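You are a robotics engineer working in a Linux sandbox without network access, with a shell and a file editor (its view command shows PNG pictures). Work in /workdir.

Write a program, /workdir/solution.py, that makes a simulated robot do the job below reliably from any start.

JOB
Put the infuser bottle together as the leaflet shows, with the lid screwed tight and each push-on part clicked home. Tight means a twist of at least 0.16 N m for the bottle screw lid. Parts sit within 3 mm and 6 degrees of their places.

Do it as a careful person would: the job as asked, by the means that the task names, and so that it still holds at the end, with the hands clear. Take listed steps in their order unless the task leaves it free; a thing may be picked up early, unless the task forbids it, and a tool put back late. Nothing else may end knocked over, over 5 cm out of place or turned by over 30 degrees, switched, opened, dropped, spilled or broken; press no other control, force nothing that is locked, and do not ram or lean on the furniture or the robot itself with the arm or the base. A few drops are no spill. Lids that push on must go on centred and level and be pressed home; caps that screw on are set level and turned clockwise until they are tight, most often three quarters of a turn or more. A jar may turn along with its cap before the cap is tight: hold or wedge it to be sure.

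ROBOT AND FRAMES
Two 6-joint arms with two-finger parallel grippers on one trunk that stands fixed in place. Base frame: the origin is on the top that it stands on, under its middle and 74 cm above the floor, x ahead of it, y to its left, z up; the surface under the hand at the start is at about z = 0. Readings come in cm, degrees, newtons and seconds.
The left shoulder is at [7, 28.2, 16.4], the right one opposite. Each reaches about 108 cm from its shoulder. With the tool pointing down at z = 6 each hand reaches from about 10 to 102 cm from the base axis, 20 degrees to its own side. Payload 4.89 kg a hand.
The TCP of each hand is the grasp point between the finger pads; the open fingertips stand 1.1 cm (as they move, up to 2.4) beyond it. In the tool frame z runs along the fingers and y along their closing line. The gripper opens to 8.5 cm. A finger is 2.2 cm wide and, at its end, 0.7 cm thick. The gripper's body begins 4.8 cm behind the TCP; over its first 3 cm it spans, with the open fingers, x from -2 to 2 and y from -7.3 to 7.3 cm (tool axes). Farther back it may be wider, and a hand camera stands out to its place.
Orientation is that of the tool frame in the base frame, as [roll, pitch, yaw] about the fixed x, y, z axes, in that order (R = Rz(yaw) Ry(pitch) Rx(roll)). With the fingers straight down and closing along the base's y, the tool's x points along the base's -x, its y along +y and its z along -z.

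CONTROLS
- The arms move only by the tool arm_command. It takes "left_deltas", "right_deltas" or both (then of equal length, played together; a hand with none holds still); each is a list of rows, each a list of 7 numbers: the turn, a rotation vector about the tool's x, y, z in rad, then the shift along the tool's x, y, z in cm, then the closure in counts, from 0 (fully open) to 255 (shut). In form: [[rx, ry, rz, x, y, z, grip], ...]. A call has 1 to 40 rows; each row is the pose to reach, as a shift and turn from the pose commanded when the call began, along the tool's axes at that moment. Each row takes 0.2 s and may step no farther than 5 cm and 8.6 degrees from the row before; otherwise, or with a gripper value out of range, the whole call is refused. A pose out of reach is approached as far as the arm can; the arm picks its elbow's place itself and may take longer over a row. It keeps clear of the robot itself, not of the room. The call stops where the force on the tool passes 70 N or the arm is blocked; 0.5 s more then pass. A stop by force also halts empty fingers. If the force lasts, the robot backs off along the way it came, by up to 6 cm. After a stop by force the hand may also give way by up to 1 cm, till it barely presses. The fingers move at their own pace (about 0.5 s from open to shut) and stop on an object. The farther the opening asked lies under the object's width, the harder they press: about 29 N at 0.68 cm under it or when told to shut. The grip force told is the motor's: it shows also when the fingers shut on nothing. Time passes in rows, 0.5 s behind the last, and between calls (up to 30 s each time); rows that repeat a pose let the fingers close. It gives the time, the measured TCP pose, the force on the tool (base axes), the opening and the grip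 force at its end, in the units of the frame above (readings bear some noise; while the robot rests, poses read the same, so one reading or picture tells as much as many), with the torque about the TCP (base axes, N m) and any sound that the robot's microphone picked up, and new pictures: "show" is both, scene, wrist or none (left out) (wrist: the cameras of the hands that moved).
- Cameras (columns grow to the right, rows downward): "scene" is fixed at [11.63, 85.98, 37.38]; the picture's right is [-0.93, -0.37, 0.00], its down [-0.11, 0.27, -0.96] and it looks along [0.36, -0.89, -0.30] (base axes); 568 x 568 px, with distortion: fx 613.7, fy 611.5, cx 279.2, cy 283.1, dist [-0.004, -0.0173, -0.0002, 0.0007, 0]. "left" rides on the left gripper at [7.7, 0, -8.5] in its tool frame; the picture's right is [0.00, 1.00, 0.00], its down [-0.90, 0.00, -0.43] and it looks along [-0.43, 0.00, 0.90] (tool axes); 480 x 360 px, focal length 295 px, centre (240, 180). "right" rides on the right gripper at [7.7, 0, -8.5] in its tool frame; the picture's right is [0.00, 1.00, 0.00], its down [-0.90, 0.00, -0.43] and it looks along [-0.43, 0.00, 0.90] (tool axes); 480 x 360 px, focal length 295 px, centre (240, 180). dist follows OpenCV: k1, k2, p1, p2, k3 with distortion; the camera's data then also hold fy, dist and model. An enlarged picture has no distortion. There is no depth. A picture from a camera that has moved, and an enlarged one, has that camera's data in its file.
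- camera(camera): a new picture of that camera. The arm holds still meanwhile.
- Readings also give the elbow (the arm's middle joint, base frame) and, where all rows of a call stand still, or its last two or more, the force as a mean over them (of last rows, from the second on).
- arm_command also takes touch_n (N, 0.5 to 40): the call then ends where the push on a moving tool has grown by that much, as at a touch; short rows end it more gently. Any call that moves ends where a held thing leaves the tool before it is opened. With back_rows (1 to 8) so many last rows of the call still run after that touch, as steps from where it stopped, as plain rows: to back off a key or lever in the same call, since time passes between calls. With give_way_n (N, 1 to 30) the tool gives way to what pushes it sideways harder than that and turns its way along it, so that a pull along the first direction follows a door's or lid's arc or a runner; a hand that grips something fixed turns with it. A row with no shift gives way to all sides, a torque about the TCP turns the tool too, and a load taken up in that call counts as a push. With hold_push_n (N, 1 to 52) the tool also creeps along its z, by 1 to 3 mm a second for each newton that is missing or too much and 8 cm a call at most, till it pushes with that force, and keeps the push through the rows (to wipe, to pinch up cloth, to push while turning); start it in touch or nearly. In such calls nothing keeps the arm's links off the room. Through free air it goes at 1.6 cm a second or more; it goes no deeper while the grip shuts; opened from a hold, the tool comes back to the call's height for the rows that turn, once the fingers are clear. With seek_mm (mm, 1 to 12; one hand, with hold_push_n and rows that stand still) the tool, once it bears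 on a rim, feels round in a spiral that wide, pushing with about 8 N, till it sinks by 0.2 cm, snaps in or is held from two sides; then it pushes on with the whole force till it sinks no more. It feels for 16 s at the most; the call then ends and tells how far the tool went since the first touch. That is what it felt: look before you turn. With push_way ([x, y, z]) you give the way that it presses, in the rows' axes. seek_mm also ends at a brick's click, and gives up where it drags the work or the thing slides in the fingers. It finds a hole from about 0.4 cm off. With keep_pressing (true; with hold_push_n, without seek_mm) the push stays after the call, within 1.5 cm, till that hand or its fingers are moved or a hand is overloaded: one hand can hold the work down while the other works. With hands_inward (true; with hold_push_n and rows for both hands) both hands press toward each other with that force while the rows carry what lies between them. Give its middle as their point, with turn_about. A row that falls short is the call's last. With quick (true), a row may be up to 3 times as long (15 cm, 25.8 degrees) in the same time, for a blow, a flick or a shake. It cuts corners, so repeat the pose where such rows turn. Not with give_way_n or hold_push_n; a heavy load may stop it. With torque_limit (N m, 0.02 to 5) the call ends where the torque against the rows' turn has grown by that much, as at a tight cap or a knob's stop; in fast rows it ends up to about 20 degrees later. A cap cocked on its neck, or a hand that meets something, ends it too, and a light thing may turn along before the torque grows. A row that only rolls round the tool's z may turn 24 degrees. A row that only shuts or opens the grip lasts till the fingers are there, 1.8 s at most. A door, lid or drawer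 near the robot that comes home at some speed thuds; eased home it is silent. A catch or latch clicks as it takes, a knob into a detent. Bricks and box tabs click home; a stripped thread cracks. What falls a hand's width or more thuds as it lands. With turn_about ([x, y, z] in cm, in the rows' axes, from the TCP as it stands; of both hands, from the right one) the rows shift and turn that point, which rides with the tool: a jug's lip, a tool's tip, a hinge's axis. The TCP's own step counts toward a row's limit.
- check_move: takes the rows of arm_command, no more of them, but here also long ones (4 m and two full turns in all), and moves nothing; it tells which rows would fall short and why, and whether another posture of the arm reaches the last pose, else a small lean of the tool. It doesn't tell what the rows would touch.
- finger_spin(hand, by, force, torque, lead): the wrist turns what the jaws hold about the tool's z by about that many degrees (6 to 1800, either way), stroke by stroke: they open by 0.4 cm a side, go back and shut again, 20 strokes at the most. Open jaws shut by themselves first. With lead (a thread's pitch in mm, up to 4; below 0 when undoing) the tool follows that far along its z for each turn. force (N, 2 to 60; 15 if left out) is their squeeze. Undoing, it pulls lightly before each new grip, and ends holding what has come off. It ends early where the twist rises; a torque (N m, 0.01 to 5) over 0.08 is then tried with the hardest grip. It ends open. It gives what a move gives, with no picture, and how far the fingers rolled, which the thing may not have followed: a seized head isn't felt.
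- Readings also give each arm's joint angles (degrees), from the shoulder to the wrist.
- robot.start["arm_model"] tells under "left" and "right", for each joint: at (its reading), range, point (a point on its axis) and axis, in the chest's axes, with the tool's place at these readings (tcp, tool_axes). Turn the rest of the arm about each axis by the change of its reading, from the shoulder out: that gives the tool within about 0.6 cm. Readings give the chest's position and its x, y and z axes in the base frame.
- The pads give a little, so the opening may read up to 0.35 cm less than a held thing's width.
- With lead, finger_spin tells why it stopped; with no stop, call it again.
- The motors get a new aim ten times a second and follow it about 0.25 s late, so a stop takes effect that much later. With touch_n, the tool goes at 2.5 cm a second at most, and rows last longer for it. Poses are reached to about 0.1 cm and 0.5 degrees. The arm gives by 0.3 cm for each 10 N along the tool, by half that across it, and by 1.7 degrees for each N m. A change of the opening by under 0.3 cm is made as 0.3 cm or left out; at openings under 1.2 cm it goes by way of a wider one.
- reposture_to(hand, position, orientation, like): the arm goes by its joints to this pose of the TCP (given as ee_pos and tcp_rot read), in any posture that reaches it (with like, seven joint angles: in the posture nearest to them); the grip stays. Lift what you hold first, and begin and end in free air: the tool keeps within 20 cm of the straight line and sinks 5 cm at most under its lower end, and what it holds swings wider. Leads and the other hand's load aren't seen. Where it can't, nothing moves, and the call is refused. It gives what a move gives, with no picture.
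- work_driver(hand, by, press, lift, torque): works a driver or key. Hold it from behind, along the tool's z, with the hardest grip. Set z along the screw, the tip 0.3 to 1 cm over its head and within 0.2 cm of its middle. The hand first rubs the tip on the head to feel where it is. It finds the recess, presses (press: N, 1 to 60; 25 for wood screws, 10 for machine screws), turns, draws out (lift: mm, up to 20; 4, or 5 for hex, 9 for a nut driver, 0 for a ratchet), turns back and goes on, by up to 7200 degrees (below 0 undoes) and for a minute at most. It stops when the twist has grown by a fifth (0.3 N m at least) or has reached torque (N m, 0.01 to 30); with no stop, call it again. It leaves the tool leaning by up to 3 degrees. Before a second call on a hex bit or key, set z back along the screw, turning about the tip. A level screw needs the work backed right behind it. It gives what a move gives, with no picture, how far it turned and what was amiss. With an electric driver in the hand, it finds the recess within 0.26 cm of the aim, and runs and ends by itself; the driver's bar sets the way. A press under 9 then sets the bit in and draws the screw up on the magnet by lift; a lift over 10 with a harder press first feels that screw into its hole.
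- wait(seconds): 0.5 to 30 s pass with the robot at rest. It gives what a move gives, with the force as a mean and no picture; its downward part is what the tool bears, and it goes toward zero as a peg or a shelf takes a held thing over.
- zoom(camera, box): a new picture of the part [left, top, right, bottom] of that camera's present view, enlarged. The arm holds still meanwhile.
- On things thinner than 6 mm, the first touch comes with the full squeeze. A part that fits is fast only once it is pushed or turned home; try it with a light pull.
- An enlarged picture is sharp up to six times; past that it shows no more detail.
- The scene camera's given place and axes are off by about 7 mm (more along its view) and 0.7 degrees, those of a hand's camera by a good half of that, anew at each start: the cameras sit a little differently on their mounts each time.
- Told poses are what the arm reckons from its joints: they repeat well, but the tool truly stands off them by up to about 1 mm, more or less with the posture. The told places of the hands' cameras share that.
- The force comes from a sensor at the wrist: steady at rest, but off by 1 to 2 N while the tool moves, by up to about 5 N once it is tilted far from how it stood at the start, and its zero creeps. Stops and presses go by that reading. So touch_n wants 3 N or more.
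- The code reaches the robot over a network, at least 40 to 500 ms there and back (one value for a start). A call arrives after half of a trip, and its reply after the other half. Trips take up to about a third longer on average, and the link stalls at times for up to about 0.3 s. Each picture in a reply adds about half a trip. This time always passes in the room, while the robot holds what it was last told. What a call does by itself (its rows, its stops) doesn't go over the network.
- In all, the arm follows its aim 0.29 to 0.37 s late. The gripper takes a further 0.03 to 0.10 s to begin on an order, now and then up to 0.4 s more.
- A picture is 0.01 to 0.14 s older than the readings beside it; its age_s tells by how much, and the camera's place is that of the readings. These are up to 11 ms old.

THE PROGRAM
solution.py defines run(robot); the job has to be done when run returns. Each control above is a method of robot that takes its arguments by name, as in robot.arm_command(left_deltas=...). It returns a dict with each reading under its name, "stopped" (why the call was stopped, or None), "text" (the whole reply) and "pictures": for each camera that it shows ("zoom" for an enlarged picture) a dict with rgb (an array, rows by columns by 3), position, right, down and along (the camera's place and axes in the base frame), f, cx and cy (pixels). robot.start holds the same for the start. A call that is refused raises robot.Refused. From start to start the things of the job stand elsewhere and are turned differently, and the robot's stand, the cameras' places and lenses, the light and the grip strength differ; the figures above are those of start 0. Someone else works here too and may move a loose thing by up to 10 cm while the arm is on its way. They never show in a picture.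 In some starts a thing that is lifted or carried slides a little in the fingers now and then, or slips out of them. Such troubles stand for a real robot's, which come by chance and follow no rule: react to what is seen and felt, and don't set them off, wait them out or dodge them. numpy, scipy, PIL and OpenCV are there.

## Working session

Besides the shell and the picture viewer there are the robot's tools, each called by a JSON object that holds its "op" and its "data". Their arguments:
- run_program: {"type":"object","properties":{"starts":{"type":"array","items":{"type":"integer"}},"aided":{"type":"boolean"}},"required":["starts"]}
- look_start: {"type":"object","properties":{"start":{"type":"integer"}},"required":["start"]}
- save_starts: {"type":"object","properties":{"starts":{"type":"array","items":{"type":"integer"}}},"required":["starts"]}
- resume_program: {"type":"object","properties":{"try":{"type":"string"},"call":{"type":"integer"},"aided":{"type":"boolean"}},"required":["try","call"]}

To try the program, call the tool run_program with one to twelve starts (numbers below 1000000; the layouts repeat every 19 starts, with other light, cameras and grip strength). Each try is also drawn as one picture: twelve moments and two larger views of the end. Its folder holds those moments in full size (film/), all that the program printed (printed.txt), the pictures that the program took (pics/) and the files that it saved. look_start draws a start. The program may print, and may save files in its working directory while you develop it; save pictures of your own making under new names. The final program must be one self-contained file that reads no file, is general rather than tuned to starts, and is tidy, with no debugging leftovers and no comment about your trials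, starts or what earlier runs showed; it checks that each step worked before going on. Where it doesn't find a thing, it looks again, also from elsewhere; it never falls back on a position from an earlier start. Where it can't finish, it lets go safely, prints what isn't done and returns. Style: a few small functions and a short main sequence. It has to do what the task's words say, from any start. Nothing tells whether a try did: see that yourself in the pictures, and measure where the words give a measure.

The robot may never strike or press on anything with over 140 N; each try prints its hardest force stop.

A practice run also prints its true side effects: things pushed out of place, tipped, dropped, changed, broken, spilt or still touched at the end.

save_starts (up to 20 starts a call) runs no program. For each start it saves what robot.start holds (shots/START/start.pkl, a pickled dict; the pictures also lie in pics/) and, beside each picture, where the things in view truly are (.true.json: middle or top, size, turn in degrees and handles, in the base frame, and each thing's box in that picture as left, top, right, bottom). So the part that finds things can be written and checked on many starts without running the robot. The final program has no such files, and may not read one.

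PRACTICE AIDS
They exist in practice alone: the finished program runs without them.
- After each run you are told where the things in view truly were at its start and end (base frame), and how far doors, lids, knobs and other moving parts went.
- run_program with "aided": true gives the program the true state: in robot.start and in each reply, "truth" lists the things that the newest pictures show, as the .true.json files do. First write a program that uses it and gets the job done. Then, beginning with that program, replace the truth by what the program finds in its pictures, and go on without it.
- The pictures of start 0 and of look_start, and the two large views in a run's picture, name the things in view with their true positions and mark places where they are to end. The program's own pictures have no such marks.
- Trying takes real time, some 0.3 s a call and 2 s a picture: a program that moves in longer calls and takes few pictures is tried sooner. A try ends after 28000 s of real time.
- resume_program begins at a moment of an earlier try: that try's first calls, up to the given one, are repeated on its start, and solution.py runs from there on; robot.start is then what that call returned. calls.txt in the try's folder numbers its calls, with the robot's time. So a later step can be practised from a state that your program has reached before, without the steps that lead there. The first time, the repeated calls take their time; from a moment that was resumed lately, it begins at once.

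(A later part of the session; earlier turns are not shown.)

```bash
cd /workdir && ls -la . src dev tmp && cat src/1_kit.py
```

```text
.:
total 48
drwxr-xr-x  9 agent agent 4096 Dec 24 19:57 .
drwxr-xr-x 22 root  root  4096 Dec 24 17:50 ..
drwxr-xr-x  2 agent agent 4096 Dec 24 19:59 dev
drwxr-xr-x  2 agent agent 4096 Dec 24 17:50 pics
drwxr-xr-x 33 agent agent 4096 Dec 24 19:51 runs
drwxr-xr-x 21 agent agent 4096 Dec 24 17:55 shots
-rw-r--r--  1 agent agent 7001 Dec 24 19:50 solution.py
drwxr-xr-x  2 agent agent 4096 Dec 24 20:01 src
drwxr-xr-x  3 agent agent 4096 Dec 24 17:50 start0
drwxr-xr-x  2 agent agent 4096 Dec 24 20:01 tmp

dev:
total 44
drwxr-xr-x 2 agent agent 4096 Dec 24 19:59 .
drwxr-xr-x 9 agent agent 4096 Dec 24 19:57 ..
-rw-r--r-- 1 agent agent 2459 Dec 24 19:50 collect.py
-rw-r--r-- 1 agent agent  266 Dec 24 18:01 grid.py
-rw-r--r-- 1 agent agent 1336 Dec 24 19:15 kin.py
-rw-r--r-- 1 agent agent 4542 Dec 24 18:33 lib0.py
-rw-r--r-- 1 agent agent  725 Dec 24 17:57 mont.py
-rw-r--r-- 1 agent agent 1690 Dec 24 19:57 off.py
-rw-r--r-- 1 agent agent 1161 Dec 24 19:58 profile.py
-rw-r--r-- 1 agent agent 3609 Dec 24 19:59 profile2.py

src:
total 36
drwxr-xr-x 2 agent agent  4096 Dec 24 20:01 .
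drwxr-xr-x 9 agent agent  4096 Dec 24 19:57 ..
-rw-r--r-- 1 agent agent  6074 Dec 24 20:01 1_kit.py
-rw-r--r-- 1 agent agent 10417 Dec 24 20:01 2_sight.py
-rw-r--r-- 1 agent agent  4792 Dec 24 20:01 3_find.py

tmp:
total 713988
drwxr-xr-x 2 agent agent      4096 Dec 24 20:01 .
drwxr-xr-x 9 agent agent      4096 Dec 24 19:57 ..
-rw-r--r-- 1 agent agent   1846972 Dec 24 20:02 a.png
-rw-r--r-- 1 agent agent 704093601 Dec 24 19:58 all.pkl
-rw-r--r-- 1 agent agent   2259287 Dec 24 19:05 b.png
-rw-r--r-- 1 agent agent   1471881 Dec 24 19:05 c.png
-rw-r--r-- 1 agent agent    223840 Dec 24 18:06 g_front_0.png
-rw-r--r-- 1 agent agent    217971 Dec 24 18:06 g_front_190.png
-rw-r--r-- 1 agent agent    204954 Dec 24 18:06 g_front_255.png
-rw-r--r-- 1 agent agent    228039 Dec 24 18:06 g_front_80.png
-rw-r--r-- 1 agent agent    178852 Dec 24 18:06 g_frontz_0.png
-rw-r--r-- 1 agent agent    181748 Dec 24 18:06 g_frontz_190.png
-rw-r--r-- 1 agent agent    173771 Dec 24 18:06 g_frontz_255.png
-rw-r--r-- 1 agent agent    191062 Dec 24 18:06 g_frontz_80.png
-rw-r--r-- 1 agent agent    254712 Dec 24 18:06 g_own_0.png
-rw-r--r-- 1 agent agent    254985 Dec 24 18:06 g_own_190.png
-rw-r--r-- 1 agent agent    246387 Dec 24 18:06 g_own_255.png
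-rw-r--r-- 1 agent agent    254952 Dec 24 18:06 g_own_80.png
-rw-r--r-- 1 agent agent    196847 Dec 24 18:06 g_side_open.png
-rw-r--r-- 1 agent agent   2750447 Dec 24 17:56 m0.png
-rw-r--r-- 1 agent agent   2933532 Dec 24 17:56 m12.png
-rw-r--r-- 1 agent agent    453905 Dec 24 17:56 m18.png
-rw-r--r-- 1 agent agent   2920823 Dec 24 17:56 m6.png
-rw-r--r-- 1 agent agent    246598 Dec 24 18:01 obl_bottle_body.png
-rw-r--r-- 1 agent agent    218839 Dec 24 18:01 obl_bottle_boot.png
-rw-r--r-- 1 agent agent    227976 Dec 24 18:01 obl_bottle_screw_lid.png
-rw-r--r-- 1 agent agent    221324 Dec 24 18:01 obl_carry_loop.png
-rw-r--r-- 1 agent agent    224612 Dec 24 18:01 obl_drinking_spout.png
-rw-r--r-- 1 agent agent    222271 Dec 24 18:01 obl_grip_sleeve.png
-rw-r--r-- 1 agent agent    227232 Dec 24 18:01 obl_ice_stick.png
-rw-r--r-- 1 agent agent    222130 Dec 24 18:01 obl_ice_stick_stopper.png
-rw-r--r-- 1 agent agent    241768 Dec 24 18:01 obl_infuser_basket.png
-rw-r--r-- 1 agent agent    231547 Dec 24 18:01 obl_seal_ring.png
-rw-r--r-- 1 agent agent    218312 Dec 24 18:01 obl_spout_cap.png
-rw-r--r-- 1 agent agent    230024 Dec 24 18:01 obl_strainer.png
-rw-r--r-- 1 agent agent    444437 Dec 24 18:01 side_bottle_body.png
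-rw-r--r-- 1 agent agent    304342 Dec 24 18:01 side_bottle_boot.png
-rw-r--r-- 1 agent agent    316834 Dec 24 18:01 side_bottle_screw_lid.png
-rw-r--r-- 1 agent agent    313449 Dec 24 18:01 side_carry_loop.png
-rw-r--r-- 1 agent agent    307207 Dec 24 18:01 side_drinking_spout.png
-rw-r--r-- 1 agent agent    304592 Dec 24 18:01 side_grip_sleeve.png
-rw-r--r-- 1 agent agent    319129 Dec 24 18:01 side_ice_stick.png
-rw-r--r-- 1 agent agent    294852 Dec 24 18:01 side_ice_stick_stopper.png
-rw-r--r-- 1 agent agent    430320 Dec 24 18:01 side_infuser_basket.png
-rw-r--r-- 1 agent agent    304694 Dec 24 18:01 side_seal_ring.png
-rw-r--r-- 1 agent agent    313426 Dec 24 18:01 side_spout_cap.png
-rw-r--r-- 1 agent agent    308702 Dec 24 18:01 side_strainer.png
-rw-r--r-- 1 agent agent       480 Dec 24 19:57 t1.py
-rw-r--r-- 1 agent agent       904 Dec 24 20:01 t2.py
-rw-r--r-- 1 agent agent    239857 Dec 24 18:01 top_bottle_body.png
-rw-r--r-- 1 agent agent    223288 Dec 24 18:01 top_bottle_boot.png
-rw-r--r-- 1 agent agent    222865 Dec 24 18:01 top_bottle_screw_lid.png
-rw-r--r-- 1 agent agent    221777 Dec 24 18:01 top_carry_loop.png
-rw-r--r-- 1 agent agent    225170 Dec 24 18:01 top_drinking_spout.png
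-rw-r--r-- 1 agent agent    228818 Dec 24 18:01 top_grip_sleeve.png
-rw-r--r-- 1 agent agent    221305 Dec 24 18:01 top_ice_stick.png
-rw-r--r-- 1 agent agent    221925 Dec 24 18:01 top_ice_stick_stopper.png
-rw-r--r-- 1 agent agent    233214 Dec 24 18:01 top_infuser_basket.png
-rw-r--r-- 1 agent agent    239517 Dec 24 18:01 top_seal_ring.png
-rw-r--r-- 1 agent agent    220488 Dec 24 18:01 top_spout_cap.png
-rw-r--r-- 1 agent agent    238410 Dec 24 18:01 top_strainer.png
"""Assembles the infuser bottle. Lengths are in cm, angles in degrees, forces in N."""
import cv2
import numpy as np
from scipy.optimize import least_squares
from scipy.spatial import ConvexHull
from scipy.spatial.transform import Rotation

UP = np.array([0.0, 0.0, 1.0])
BOARD_TOP = 0.9


class Trouble(Exception):
    """A step did not work out."""


def unit(v):
    return v / np.linalg.norm(v, axis=-1, keepdims=True)


def turn(vector):
    return Rotation.from_rotvec(vector).as_matrix()


def angle(a, b):
    return np.degrees(np.arccos(np.clip(a @ b, -1, 1)))


def swing(a, b):
    """The shortest rotation that takes direction a to direction b."""
    normal = np.cross(a, b) + [1e-9, 0, 0]
    return turn(unit(normal) * np.radians(angle(a, b)))


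def heading(yaw, tilt=90.0):
    yaw, tilt = np.radians([yaw, tilt])
    return np.array([np.cos(yaw) * np.sin(tilt), np.sin(yaw) * np.sin(tilt), np.cos(tilt)])


def pointing(yaw, lean=0.0, roll=0.0):
    """Tool axes with the fingers down, then leaning toward the direction yaw."""
    return Rotation.from_euler('ZYZ', [yaw, 180 - lean, roll], degrees=True).as_matrix()


class Pose:
    """Where a round part is: its middle and the direction from its foot to its top."""

    def __init__(self, middle, axis=UP):
        self.middle, self.axis = np.array(middle, float), unit(np.array(axis, float))
        self.frame = swing(UP, self.axis)
        self.tilt = angle(UP, self.axis)

    def moved(self, R, shift):
        return Pose(R @ self.middle + shift, R @ self.axis)


class Part:
    """A solid of revolution, given by its cross-section as (radius, height) corners."""

    def __init__(self, name, colour, *corners):
        self.name, self.colour = name, colour
        self.radius, self.height = np.max(corners, axis=0)
        self.section = np.array(corners, float) - [0, self.height / 2]
        self.size = np.hypot(self.radius, self.height / 2)
        self.solid = np.zeros((int(self.height * 50) + 4, int(self.radius * 50) + 3), np.uint8)
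        cv2.fillPoly(self.solid, [np.int32(np.round(np.array(corners) * 50 + [0, 1]))], 1)
        self.solid = cv2.erode(self.solid, np.ones((3, 3)))
        self.sides = list(zip(self.section, np.roll(self.section, -1, axis=0)))
        self.grain = self.size / 24
        self.skin = np.vstack([circle(r, z, self.grain)[0] for a, b in self.sides
                               for r, z in np.linspace(a, b, int(np.linalg.norm(b - a) / self.grain) + 2)])
        self.pose = None

    def rests(self):
        """The ways it can lie on a flat top, as (tilt, height of its middle)."""
        outline = np.vstack([self.section, self.section * [-1, 1]])
        hull = ConvexHull(outline)
        return sorted((np.degrees(np.arccos(-nz)), -offset) for (nr, nz, offset), ends
                      in zip(hull.equations, outline[hull.simplices])
                      if nr > -1e-6 and np.ptp(ends, axis=0).max() > max(0.45, self.height / 4))

    def contains(self, points):
        local = (points - self.pose.middle) @ self.pose.frame
        r, z = np.hypot(local[..., 0], local[..., 1]), local[..., 2] + self.height / 2
        rows, columns = self.solid.shape
        return self.solid[np.clip(z * 50 + 1.5, 0, rows - 1).astype(int),
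                          np.minimum(r * 50 + 0.5, columns - 1).astype(int)] > 0

    def distance(self, points):
        """How far the points are from the cylinder that encloses the part."""
        local = (points - self.pose.middle) @ self.pose.frame
        return outside(np.hypot(local[:, 0], local[:, 1]) - self.radius, np.abs(local[:, 2]) - self.height / 2)

    def at(self, height, pose=None):
        """The point of its axis that lies so far from its foot."""
        pose = pose or self.pose
        return pose.middle + pose.axis * (height - self.height / 2)


def circle(radius, z, spacing):
    """Points round the z axis, and their outward directions."""
    a = np.linspace(0, 2 * np.pi, int(2 * np.pi * radius / spacing) + 1, endpoint=False)
    outward = np.column_stack([np.cos(a), np.sin(a), 0 * a])
    return outward * radius + UP * z, outward


def outside(*gaps):
    """Distance from a box-like solid, given how far a point lies beyond each of its faces."""
    gaps = np.array(gaps)
    return np.linalg.norm(np.maximum(gaps, 0), axis=0) + np.minimum(gaps.max(axis=0), 0)


BOOT = Part('boot', 'purple', (0, 0), (2.9, 0), (2.98, .1), (2.98, 2.36), (2.78, 2.36), (2.62, 2.22), (2.62, .4),
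            (0, .4))
BODY = Part('body', 'pink', (0, 0), (2.5, 0), (2.6, .1), (2.6, 12.7), (2.15, 12.7), (2.15, 15), (1.9, 15),
            (1.9, 12.5), (2.4, 12.5), (2.4, .3), (0, .3))
SLEEVE = Part('sleeve', 'green', (2.65, 0), (2.96, 0), (2.96, 4.96), (2.65, 4.96))
LOOP = Part('carry loop', 'purple', (2.29, 0), (2.8, 0), (2.8, .6), (2.39, .6), (2.29, .5))
BASKET = Part('basket', 'green', (0, 0), (1.7, 0), (1.8, .15), (1.8, 8.48), (2.2, 8.48), (2.2, 8.76), (1.83, 8.76),
              (1.83, 9.7), (1.65, 9.7), (1.54, 9.58), (1.54, .43), (0, .43))
STICK = Part('ice stick', 'blue', (0, 0), (1, 0), (1.1, .15), (1.1, 7.68), (.88, 7.68), (.79, 7.6), (.79, 7.02),
             (0, 7.02))
STOPPER = Part('stopper', 'white', (0, 0), (.62, 0), (.73, .1), (.73, .56), (1.1, .56), (1.1, .79), (.6, .79),
               (.6, 1.88), (.5, 1.99), (0, 1.99))
STRAINER = Part('strainer', 'orange', (1.25, 0), (1.45, 0), (1.45, .56), (1.85, .56), (1.85, .76), (.5, .76),
                (.5, 1.61), (.4, 1.71), (0, 1.71), (0, .5), (1.25, .5))
RING = Part('seal ring', 'white', (1.89, 0), (2.22, 0), (2.22, .47), (1.97, .47), (1.89, .4))
LID = Part('lid', 'purple', (2.3, 0), (2.76, 0), (2.76, 4.69), (.7, 4.69), (.58, 4.58), (.58, 4.03), (2.3, 4.03))
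SPOUT = Part('spout', 'white', (.34, 0), (.55, 0), (.55, .64), (1.15, .64), (1.15, .86), (.72, .86), (.72, 2.62),
             (.66, 2.69), (.34, 2.69))
CAP = Part('cap', 'green', (.75, 0), (1.15, 0), (1.15, 2.07), (.95, 2.28), (0, 2.28), (0, 1.8), (.75, 1.8))
PARTS = [BOOT, BODY, SLEEVE, LOOP, BASKET, STICK, STOPPER, STRAINER, RING, LID, SPOUT, CAP]
```

```bash
cd /workdir && cat src/2_sight.py src/3_find.py
```

```text
# ---------------------------------------------------------------- seeing

HUES = {'green': (60, 150), 'blue': (185, 235), 'purple': (250, 300), 'orange': (5, 34), 'wood': (15, 50)}


class View:
    """A picture from a hand's camera, with the hand as it stood."""

    def __init__(self, arm, picture):
        self.arm, self.p, self.R, self.width = arm, arm.p, arm.R, arm.width
        self.f, self.centre = picture['f'], np.array([picture['cx'], picture['cy']]) - 0.5
        self.log = np.log(cv2.GaussianBlur(np.float32(picture['rgb']), (0, 0), 0.7) + 8)
        chroma = self.log - self.log[..., 1:2]
        grey = (np.abs(chroma).max(axis=2) < 0.25) & (self.log[..., 1] > 4.2)
        if grey.mean() > 0.1:
            self.log -= np.median(chroma[grey], axis=0)
        self.masks = {}

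    @property
    def eye(self):
        return self.p + self.R @ self.arm.eye

    def project(self, points):
        local = (points - self.eye) @ self.R @ self.arm.lens
        return self.centre + self.f * local[..., :2] / np.maximum(local[..., 2:], 0.1)

    def scale(self, point):
        """Pixels to the centimetre at that point."""
        return self.f / max((point - self.eye) @ self.R @ self.arm.lens[:, 2], 1)

    def ground(self, pixel, z):
        """The point at height z that the pixel shows."""
        ray = self.R @ self.arm.lens @ [*(pixel - self.centre), self.f]
        return self.eye + ray * (z - self.eye[2]) / min(ray[2], -1e-3)

    def shows(self, points):
        """Which points lie within the picture and not behind the fingers."""
        pixels = self.project(points)
        within = ((pixels > 1) & (pixels < np.array(self.log.shape[1::-1]) - 2)).all(axis=1)
        local = (points - self.p) @ self.R
        ray = self.arm.eye - local
        share = (np.linspace(-1.2, 1.2, 7)[:, None] - local[:, 0]) / ray[:, 0]
        _, y, z = (local + share[..., None] * ray).T
        back, out = fingertip(self.width) - z, np.abs(y) - self.width / 2
        finger = (back > -0.08) & (out > -0.08) & (out < np.interp(back, [0.3, 0.6, 3, 5], [0.8, 1.5, 1.6, 4]))
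        return within & ~(((finger | (z < -4.5) & (np.abs(y) < 7)) & (share.T > 0) & (share.T < 1)).any(axis=1))

    def mask(self, colour):
        """The pixels that have this colour."""
        if colour not in self.masks:
            red, green, blue = cv2.split(self.log)
            hue, strength, _ = cv2.split(cv2.cvtColor(np.exp(self.log) / 255, cv2.COLOR_RGB2HSV))
            if colour == 'pink':
                found = ((red + blue) / 2 - green > 0.045) & (strength < 0.4) & (green > 3.9)
            elif colour == 'grey':
                found = (strength < 0.2) & (green > 3.7)
            elif colour == 'white':
                small = cv2.resize(np.uint8(self.log * 40), None, fx=60 / self.f, fy=60 / self.f)
                around = cv2.resize(cv2.medianBlur(small, 13), green.shape[::-1]) / 40
                found = (strength < 0.25) & (blue - around[..., 2] > 0.14)
            else:
                low, high = HUES[colour]
                found = (hue > low) & (hue < high) & (strength > (0.68 if colour == 'orange' else 0.3))
            self.masks[colour] = np.float32(found)
        return self.masks[colour]


def fingertip(width):
    """How far the fingertips stand beyond the TCP at this opening."""
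    return np.sqrt(5.715 ** 2 - (width / 2 - 0.6) ** 2) - 3.265


def sample(image, pixels):
    return cv2.remap(image, np.float32(pixels), None, cv2.INTER_LINEAR, borderMode=cv2.BORDER_REPLICATE)


def hidden(points, eye, part):
    """Which points the part hides from the eye."""
    rays = unit(eye - points)
    nearest = ((part.pose.middle - points) * rays).sum(axis=1)
    miss = np.linalg.norm(points + rays * nearest[:, None] - part.pose.middle, axis=1)
    result = (miss < part.size) & (nearest > -part.size)
    steps = np.maximum(nearest[result, None] + np.arange(-part.size, part.size, 0.1), 0.05)
    result[result] = part.contains(points[result, None] + rays[result, None] * steps[..., None]).any(axis=1)
    return result


def edges(part, view):
    """Points on the edges and outlines of the part that the view shows, their directions and weights."""
    eye = (view.eye - part.pose.middle) @ part.pose.frame
    normals = unit(np.array([[b[1] - a[1], a[0] - b[0]] for a, b in part.sides]))
    pieces = []
    for (a, b), normal, before in zip(part.sides, normals, np.roll(normals, 1, axis=0)):
        if a[0] > 0:
            points, outward = circle(*a, part.grain)
            facing = sum(((outward * n[0] + UP * n[1]) * (eye - points)).sum(axis=1) > 0 for n in (normal, before))
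            pieces.append((points, np.cross(UP, outward), np.array([0, 1, 0.4])[facing]))
        cosine = (normal @ a - normal[1] * eye[2]) / max(normal[0] * np.hypot(*eye[:2]), 1e-6)
        if normal[0] > 0.1 and abs(cosine) < 1:
            line = np.linspace(a, b, int(np.linalg.norm(b - a) / part.grain) + 3)[1:-1]
            for side in (-1, 1):
                outward = heading(np.degrees(np.arctan2(eye[1], eye[0]) + side * np.arccos(cosine)))
                plane = np.array([outward, UP])
                pieces.append((line @ plane, np.tile(unit(b - a) @ plane, (len(line), 1)), np.ones(len(line))))
    points, tangents, weights = (np.concatenate(column) for column in zip(*pieces))
    points, tangents = points @ part.pose.frame.T + part.pose.middle, tangents @ part.pose.frame.T
    keep = (weights > 0) & view.shows(points)
    for other in PARTS:
        if other.pose and (other is part or other is not BODY):
            keep[keep] = ~hidden(points[keep], view.eye, other)
    return points[keep], tangents[keep], weights[keep]


def evidence(part, view, reach):
    """Across each expected edge: how much the picture looks like one, and how a pose change moves it."""
    points, tangents, weights = edges(part, view)
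    if len(points) < 20:
        return None
    scale = view.scale(part.pose.middle)
    pixels = view.project(points)
    along = unit(view.project(points + 0.01 * tangents) - pixels)
    across = along[:, ::-1] * [-1, 1]
    gradient = np.stack([((view.project(points + 0.01 * e) - pixels) * across).sum(axis=1) * 100 / scale
                         for e in np.eye(3)], axis=1)
    motion = np.hstack([gradient, np.cross(points - part.pose.middle, gradient)])
    step = reach / 30 * scale
    spots = pixels[:, None] + across[:, None] * np.arange(-30, 31)[:, None] * step
    blur = max(0.8, step)
    image, offset = cv2.GaussianBlur(view.log, (0, 0), blur), across[:, None] * blur * 1.5
    contrast = np.linalg.norm(sample(image, spots + offset) - sample(image, spots - offset), axis=2)
    strength = contrast ** 2 / (contrast ** 2 + 0.12 ** 2)
    peaks = contrast >= cv2.dilate(contrast, np.ones((1, 2 * int(blur / step) + 1)))
    if part.colour != 'pink':
        mask = view.mask('grey' if part.colour == 'white' else part.colour)
        strength *= np.maximum(sample(mask, spots + offset * 1.5), sample(mask, spots - offset * 1.5))
    return strength * peaks, motion, weights / weights.sum(), np.full(len(points), 1 / scale)


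def fit(part, views, doubt):
    """Moves the part's pose onto the edges in the views and returns the share of them that is found.

    The rows of doubt are the shifts and turns (rad) by which the pose may be off.
    """
    doubt = np.array(doubt, float)
    start, change = part.pose, np.zeros(len(doubt))
    spread = np.linalg.norm(doubt * np.repeat([1, part.size], 3), axis=1).max()
    draws = np.random.default_rng(0).normal(size=(900, len(doubt)))
    draws[0] = 0
    for share in (1, 0.5, 0.2, 0.08, 0):
        reach = max(2.5 * spread * share, 0.25)
        tables = [table for table in (evidence(part, view, reach) for view in views) if table]
        if not tables:
            part.pose = start
            return 0.0
        peaks, motion, weights, pixel = (np.concatenate(column) for column in zip(*tables))
        motion, offsets = motion @ doubt.T, np.linspace(-reach, reach, 61)
        step = np.zeros(len(doubt))
        if spread * share > 0.03:
            near = cv2.GaussianBlur(peaks, (15, 1), 2.5)[::3]
            columns = np.clip(draws * share @ motion[::3].T / reach * 30 + 30.5, 0, 60).astype(int)
            votes = np.minimum(near[np.arange(len(near)), columns], 0.16) @ weights[::3]
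            step = draws[np.argmax(votes * (1 - 0.01 * ((change + draws * share) ** 2).sum(axis=1)))] * share
        for width in np.geomspace(reach / 8, reach / 16, 6):
            width = np.maximum(width, 0.8 * pixel)[:, None]
            match = peaks * np.exp(-0.5 * ((offsets - (motion @ step)[:, None]) / width) ** 2)
            found = match.max(axis=1)
            target = match @ offsets / (match.sum(axis=1) + 1e-9)
            weighted = motion.T * weights * found * 10 / width[:, 0] ** 2
            step = np.linalg.solve(weighted @ motion + np.eye(len(doubt)), weighted @ target - change)
        change += step
        part.pose = Pose(start.middle + change @ doubt[:, :3], turn(change @ doubt[:, 3:]) @ start.axis)
    return found @ weights / len(tables)


def loosely(side, height, tilt):
    """Doubt about a pose: to the sides, in height and in its direction."""
    return np.diag([side, side, height, *np.radians([tilt] * 3)])


def fit_mount(arm, views):
    """Finds how the camera sits on the hand from views of the boot, which stands on the board."""
    guess, sightings = BOOT.pose, []
    for view in views:
        BOOT.pose = guess
        if fit(BOOT, [view], loosely(0.5, 0.5, 0)) > 0.3:
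            sightings.append((view, (BOOT.pose.middle - view.eye) @ view.R @ arm.lens))

    def misses(x):
        middle, result = np.array([*x[6:], BOARD_TOP + BOOT.height / 2]), [x[:3] / 0.4, x[3:6] / 0.01]
        for view, seen in sightings:
            miss = ((middle - view.p) @ view.R - arm.eye - x[:3]) @ arm.lens @ turn(x[3:6]) - seen
            result.append((miss - 0.75 * unit(seen) * (miss @ unit(seen))) / 0.025)
        return np.concatenate(result)

    best = least_squares(misses, [0] * 6 + [*guess.middle[:2]], loss='soft_l1', x_scale='jac')
    BOOT.pose = Pose([*best.x[6:], BOARD_TOP + BOOT.height / 2])
    if len(sightings) < 4 or np.abs(best.fun).max() > 8:
        raise Trouble(f'the views of the {arm.side} camera do not agree')
    arm.eye, arm.lens = arm.eye + best.x[:3], arm.lens @ turn(best.x[3:6])
    return best


def likeness(part, pose, view, reach):
    """How well the part's colour fills its outline and stops there, at the best place within reach of the pose."""
    cell = view.scale(pose.middle) * part.grain * 1.1
    centre, half, margin = view.project(pose.middle), 32, int(reach / part.grain / 1.1)
    dots = np.round((view.project(part.skin @ pose.frame.T + pose.middle) - centre) / cell).astype(int)
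    shape = np.zeros((2 * half + 1, 2 * half + 1), np.float32)
    shape[tuple(np.clip(dots + half, 0, 2 * half).T[::-1])] = 1
    rim = cv2.dilate(shape, np.ones((2 * max(2, int(0.3 / part.grain)) + 1,) * 2)) - shape
    steps = np.arange(-half - margin, half + margin + 1) * cell
    patch = cv2.remap(view.mask(part.colour), *np.float32(np.meshgrid(steps + centre[0], steps + centre[1])),
                      cv2.INTER_LINEAR)
    scores = cv2.matchTemplate(patch, shape / shape.sum() - rim / rim.sum(), cv2.TM_CCORR)
    _, score, _, spot = cv2.minMaxLoc(scores)
    return score, Pose(view.ground(centre + (np.array(spot) - margin) * cell, pose.middle[2]), pose.axis)


def guesses(part, views, rests, top):
    """Resting poses in which the part would explain a patch of its colour, the likeliest first."""
    found = []
    for view in views:
        _, _, stats, centres = cv2.connectedComponentsWithStats(np.uint8(view.mask(part.colour)))
        for (*_, width, height, area), centre in zip(stats[1:], centres[1:]):
            spot = view.ground(centre, part.height / 2 + BOARD_TOP)
            scale = view.scale(spot)
            extent = max(width, height) / scale
            if area / scale ** 2 < 0.5 * part.radius * part.height or not part.size < extent < 6 * part.size + 8:
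                continue
            if not top.could_hold(spot):
                continue
            for tilt, rise in rests:
                middle = view.ground(centre, top.height(spot) + rise)
                yaws = range(0, 360, 15 if part.size > 4 else 30) if 1 < tilt < 179 else [0]
                tries = [likeness(part, Pose(middle, heading(yaw, tilt)), view, 0.5 + max(extent / 2 - part.radius, 0))
                         for yaw in yaws]
                found += sorted(tries, key=lambda t: -t[0])[:4]
    distinct = []
    for score, pose in sorted(found, key=lambda t: -t[0]):
        if score > 0.3 and not any(np.linalg.norm(pose.middle - other.middle) < 1 and angle(pose.axis, other.axis) < 25
                                   for other in distinct):
            distinct.append(pose)
    return distinct


def recognise(part, views, rests, top):
    """Gives the part the pose that explains the views best, and returns how well it does."""
    best = 0.0, None
    for part.pose in guesses(part, views, rests, top)[:8]:
        showing = [view for view in views if view.shows(part.skin[::99] @ part.pose.frame.T + part.pose.middle).mean() > 0.8]
        taken = [other for other in PARTS if other is not part and other.pose and other.colour == part.colour]
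        if showing and not any(other.distance(part.pose.middle[None])[0] < 0 for other in taken):
            score = fit(part, showing, loosely(0.4, 0.4, 7 if 1 < part.pose.tilt < 179 else 3))
            score *= np.mean([likeness(part, part.pose, view, 0.3)[0] for view in showing])
            best = max(best, (score, part.pose), key=lambda t: t[0])
    part.pose = best[1]
    return best[0]


class Worktop:
    """The board, the low fittings on it, and the leaflet, tumblers and wall round it."""

    def __init__(self, views):
        x, y = np.meshgrid(np.arange(6, 62, 0.25), np.arange(-60, 60, 0.25), indexing='ij')
        points = np.column_stack([x.ravel(), y.ravel(), np.full(x.size, BOARD_TOP)])
        seen, grey, wood = np.zeros((3, *x.shape))
        for view in views:
            shown, pixels = view.shows(points).reshape(x.shape), view.project(points).reshape(*x.shape, 2)
            seen += shown
            grey += shown * sample(view.mask('grey'), pixels)
            wood += shown * sample(view.mask('wood'), pixels)
        plain = np.float32((grey - wood) / np.maximum(seen, 1))
        sums = cv2.boxFilter(plain, -1, (305, 121), borderType=cv2.BORDER_CONSTANT)
        self.centre = points[np.argmax(sums), :2]
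        self.fittings = points[(wood > 0.45 * seen).ravel() & (self.beyond(points) < -1)]

    def beyond(self, points):
        """How far the points lie outside the board's outline."""
        return outside(*(np.abs(points[..., :2] - self.centre) - [15, 38]).T)

    def height(self, point):
        return BOARD_TOP if self.beyond(point) < 0 else 0.0

    def could_hold(self, point):
        ahead, aside = point[0] - self.centre[0], abs(point[1] - self.centre[1])
        return point[0] > 0 and ahead < 36 and aside < 65 and (ahead < 17.6 or 21 < aside < 43)
```

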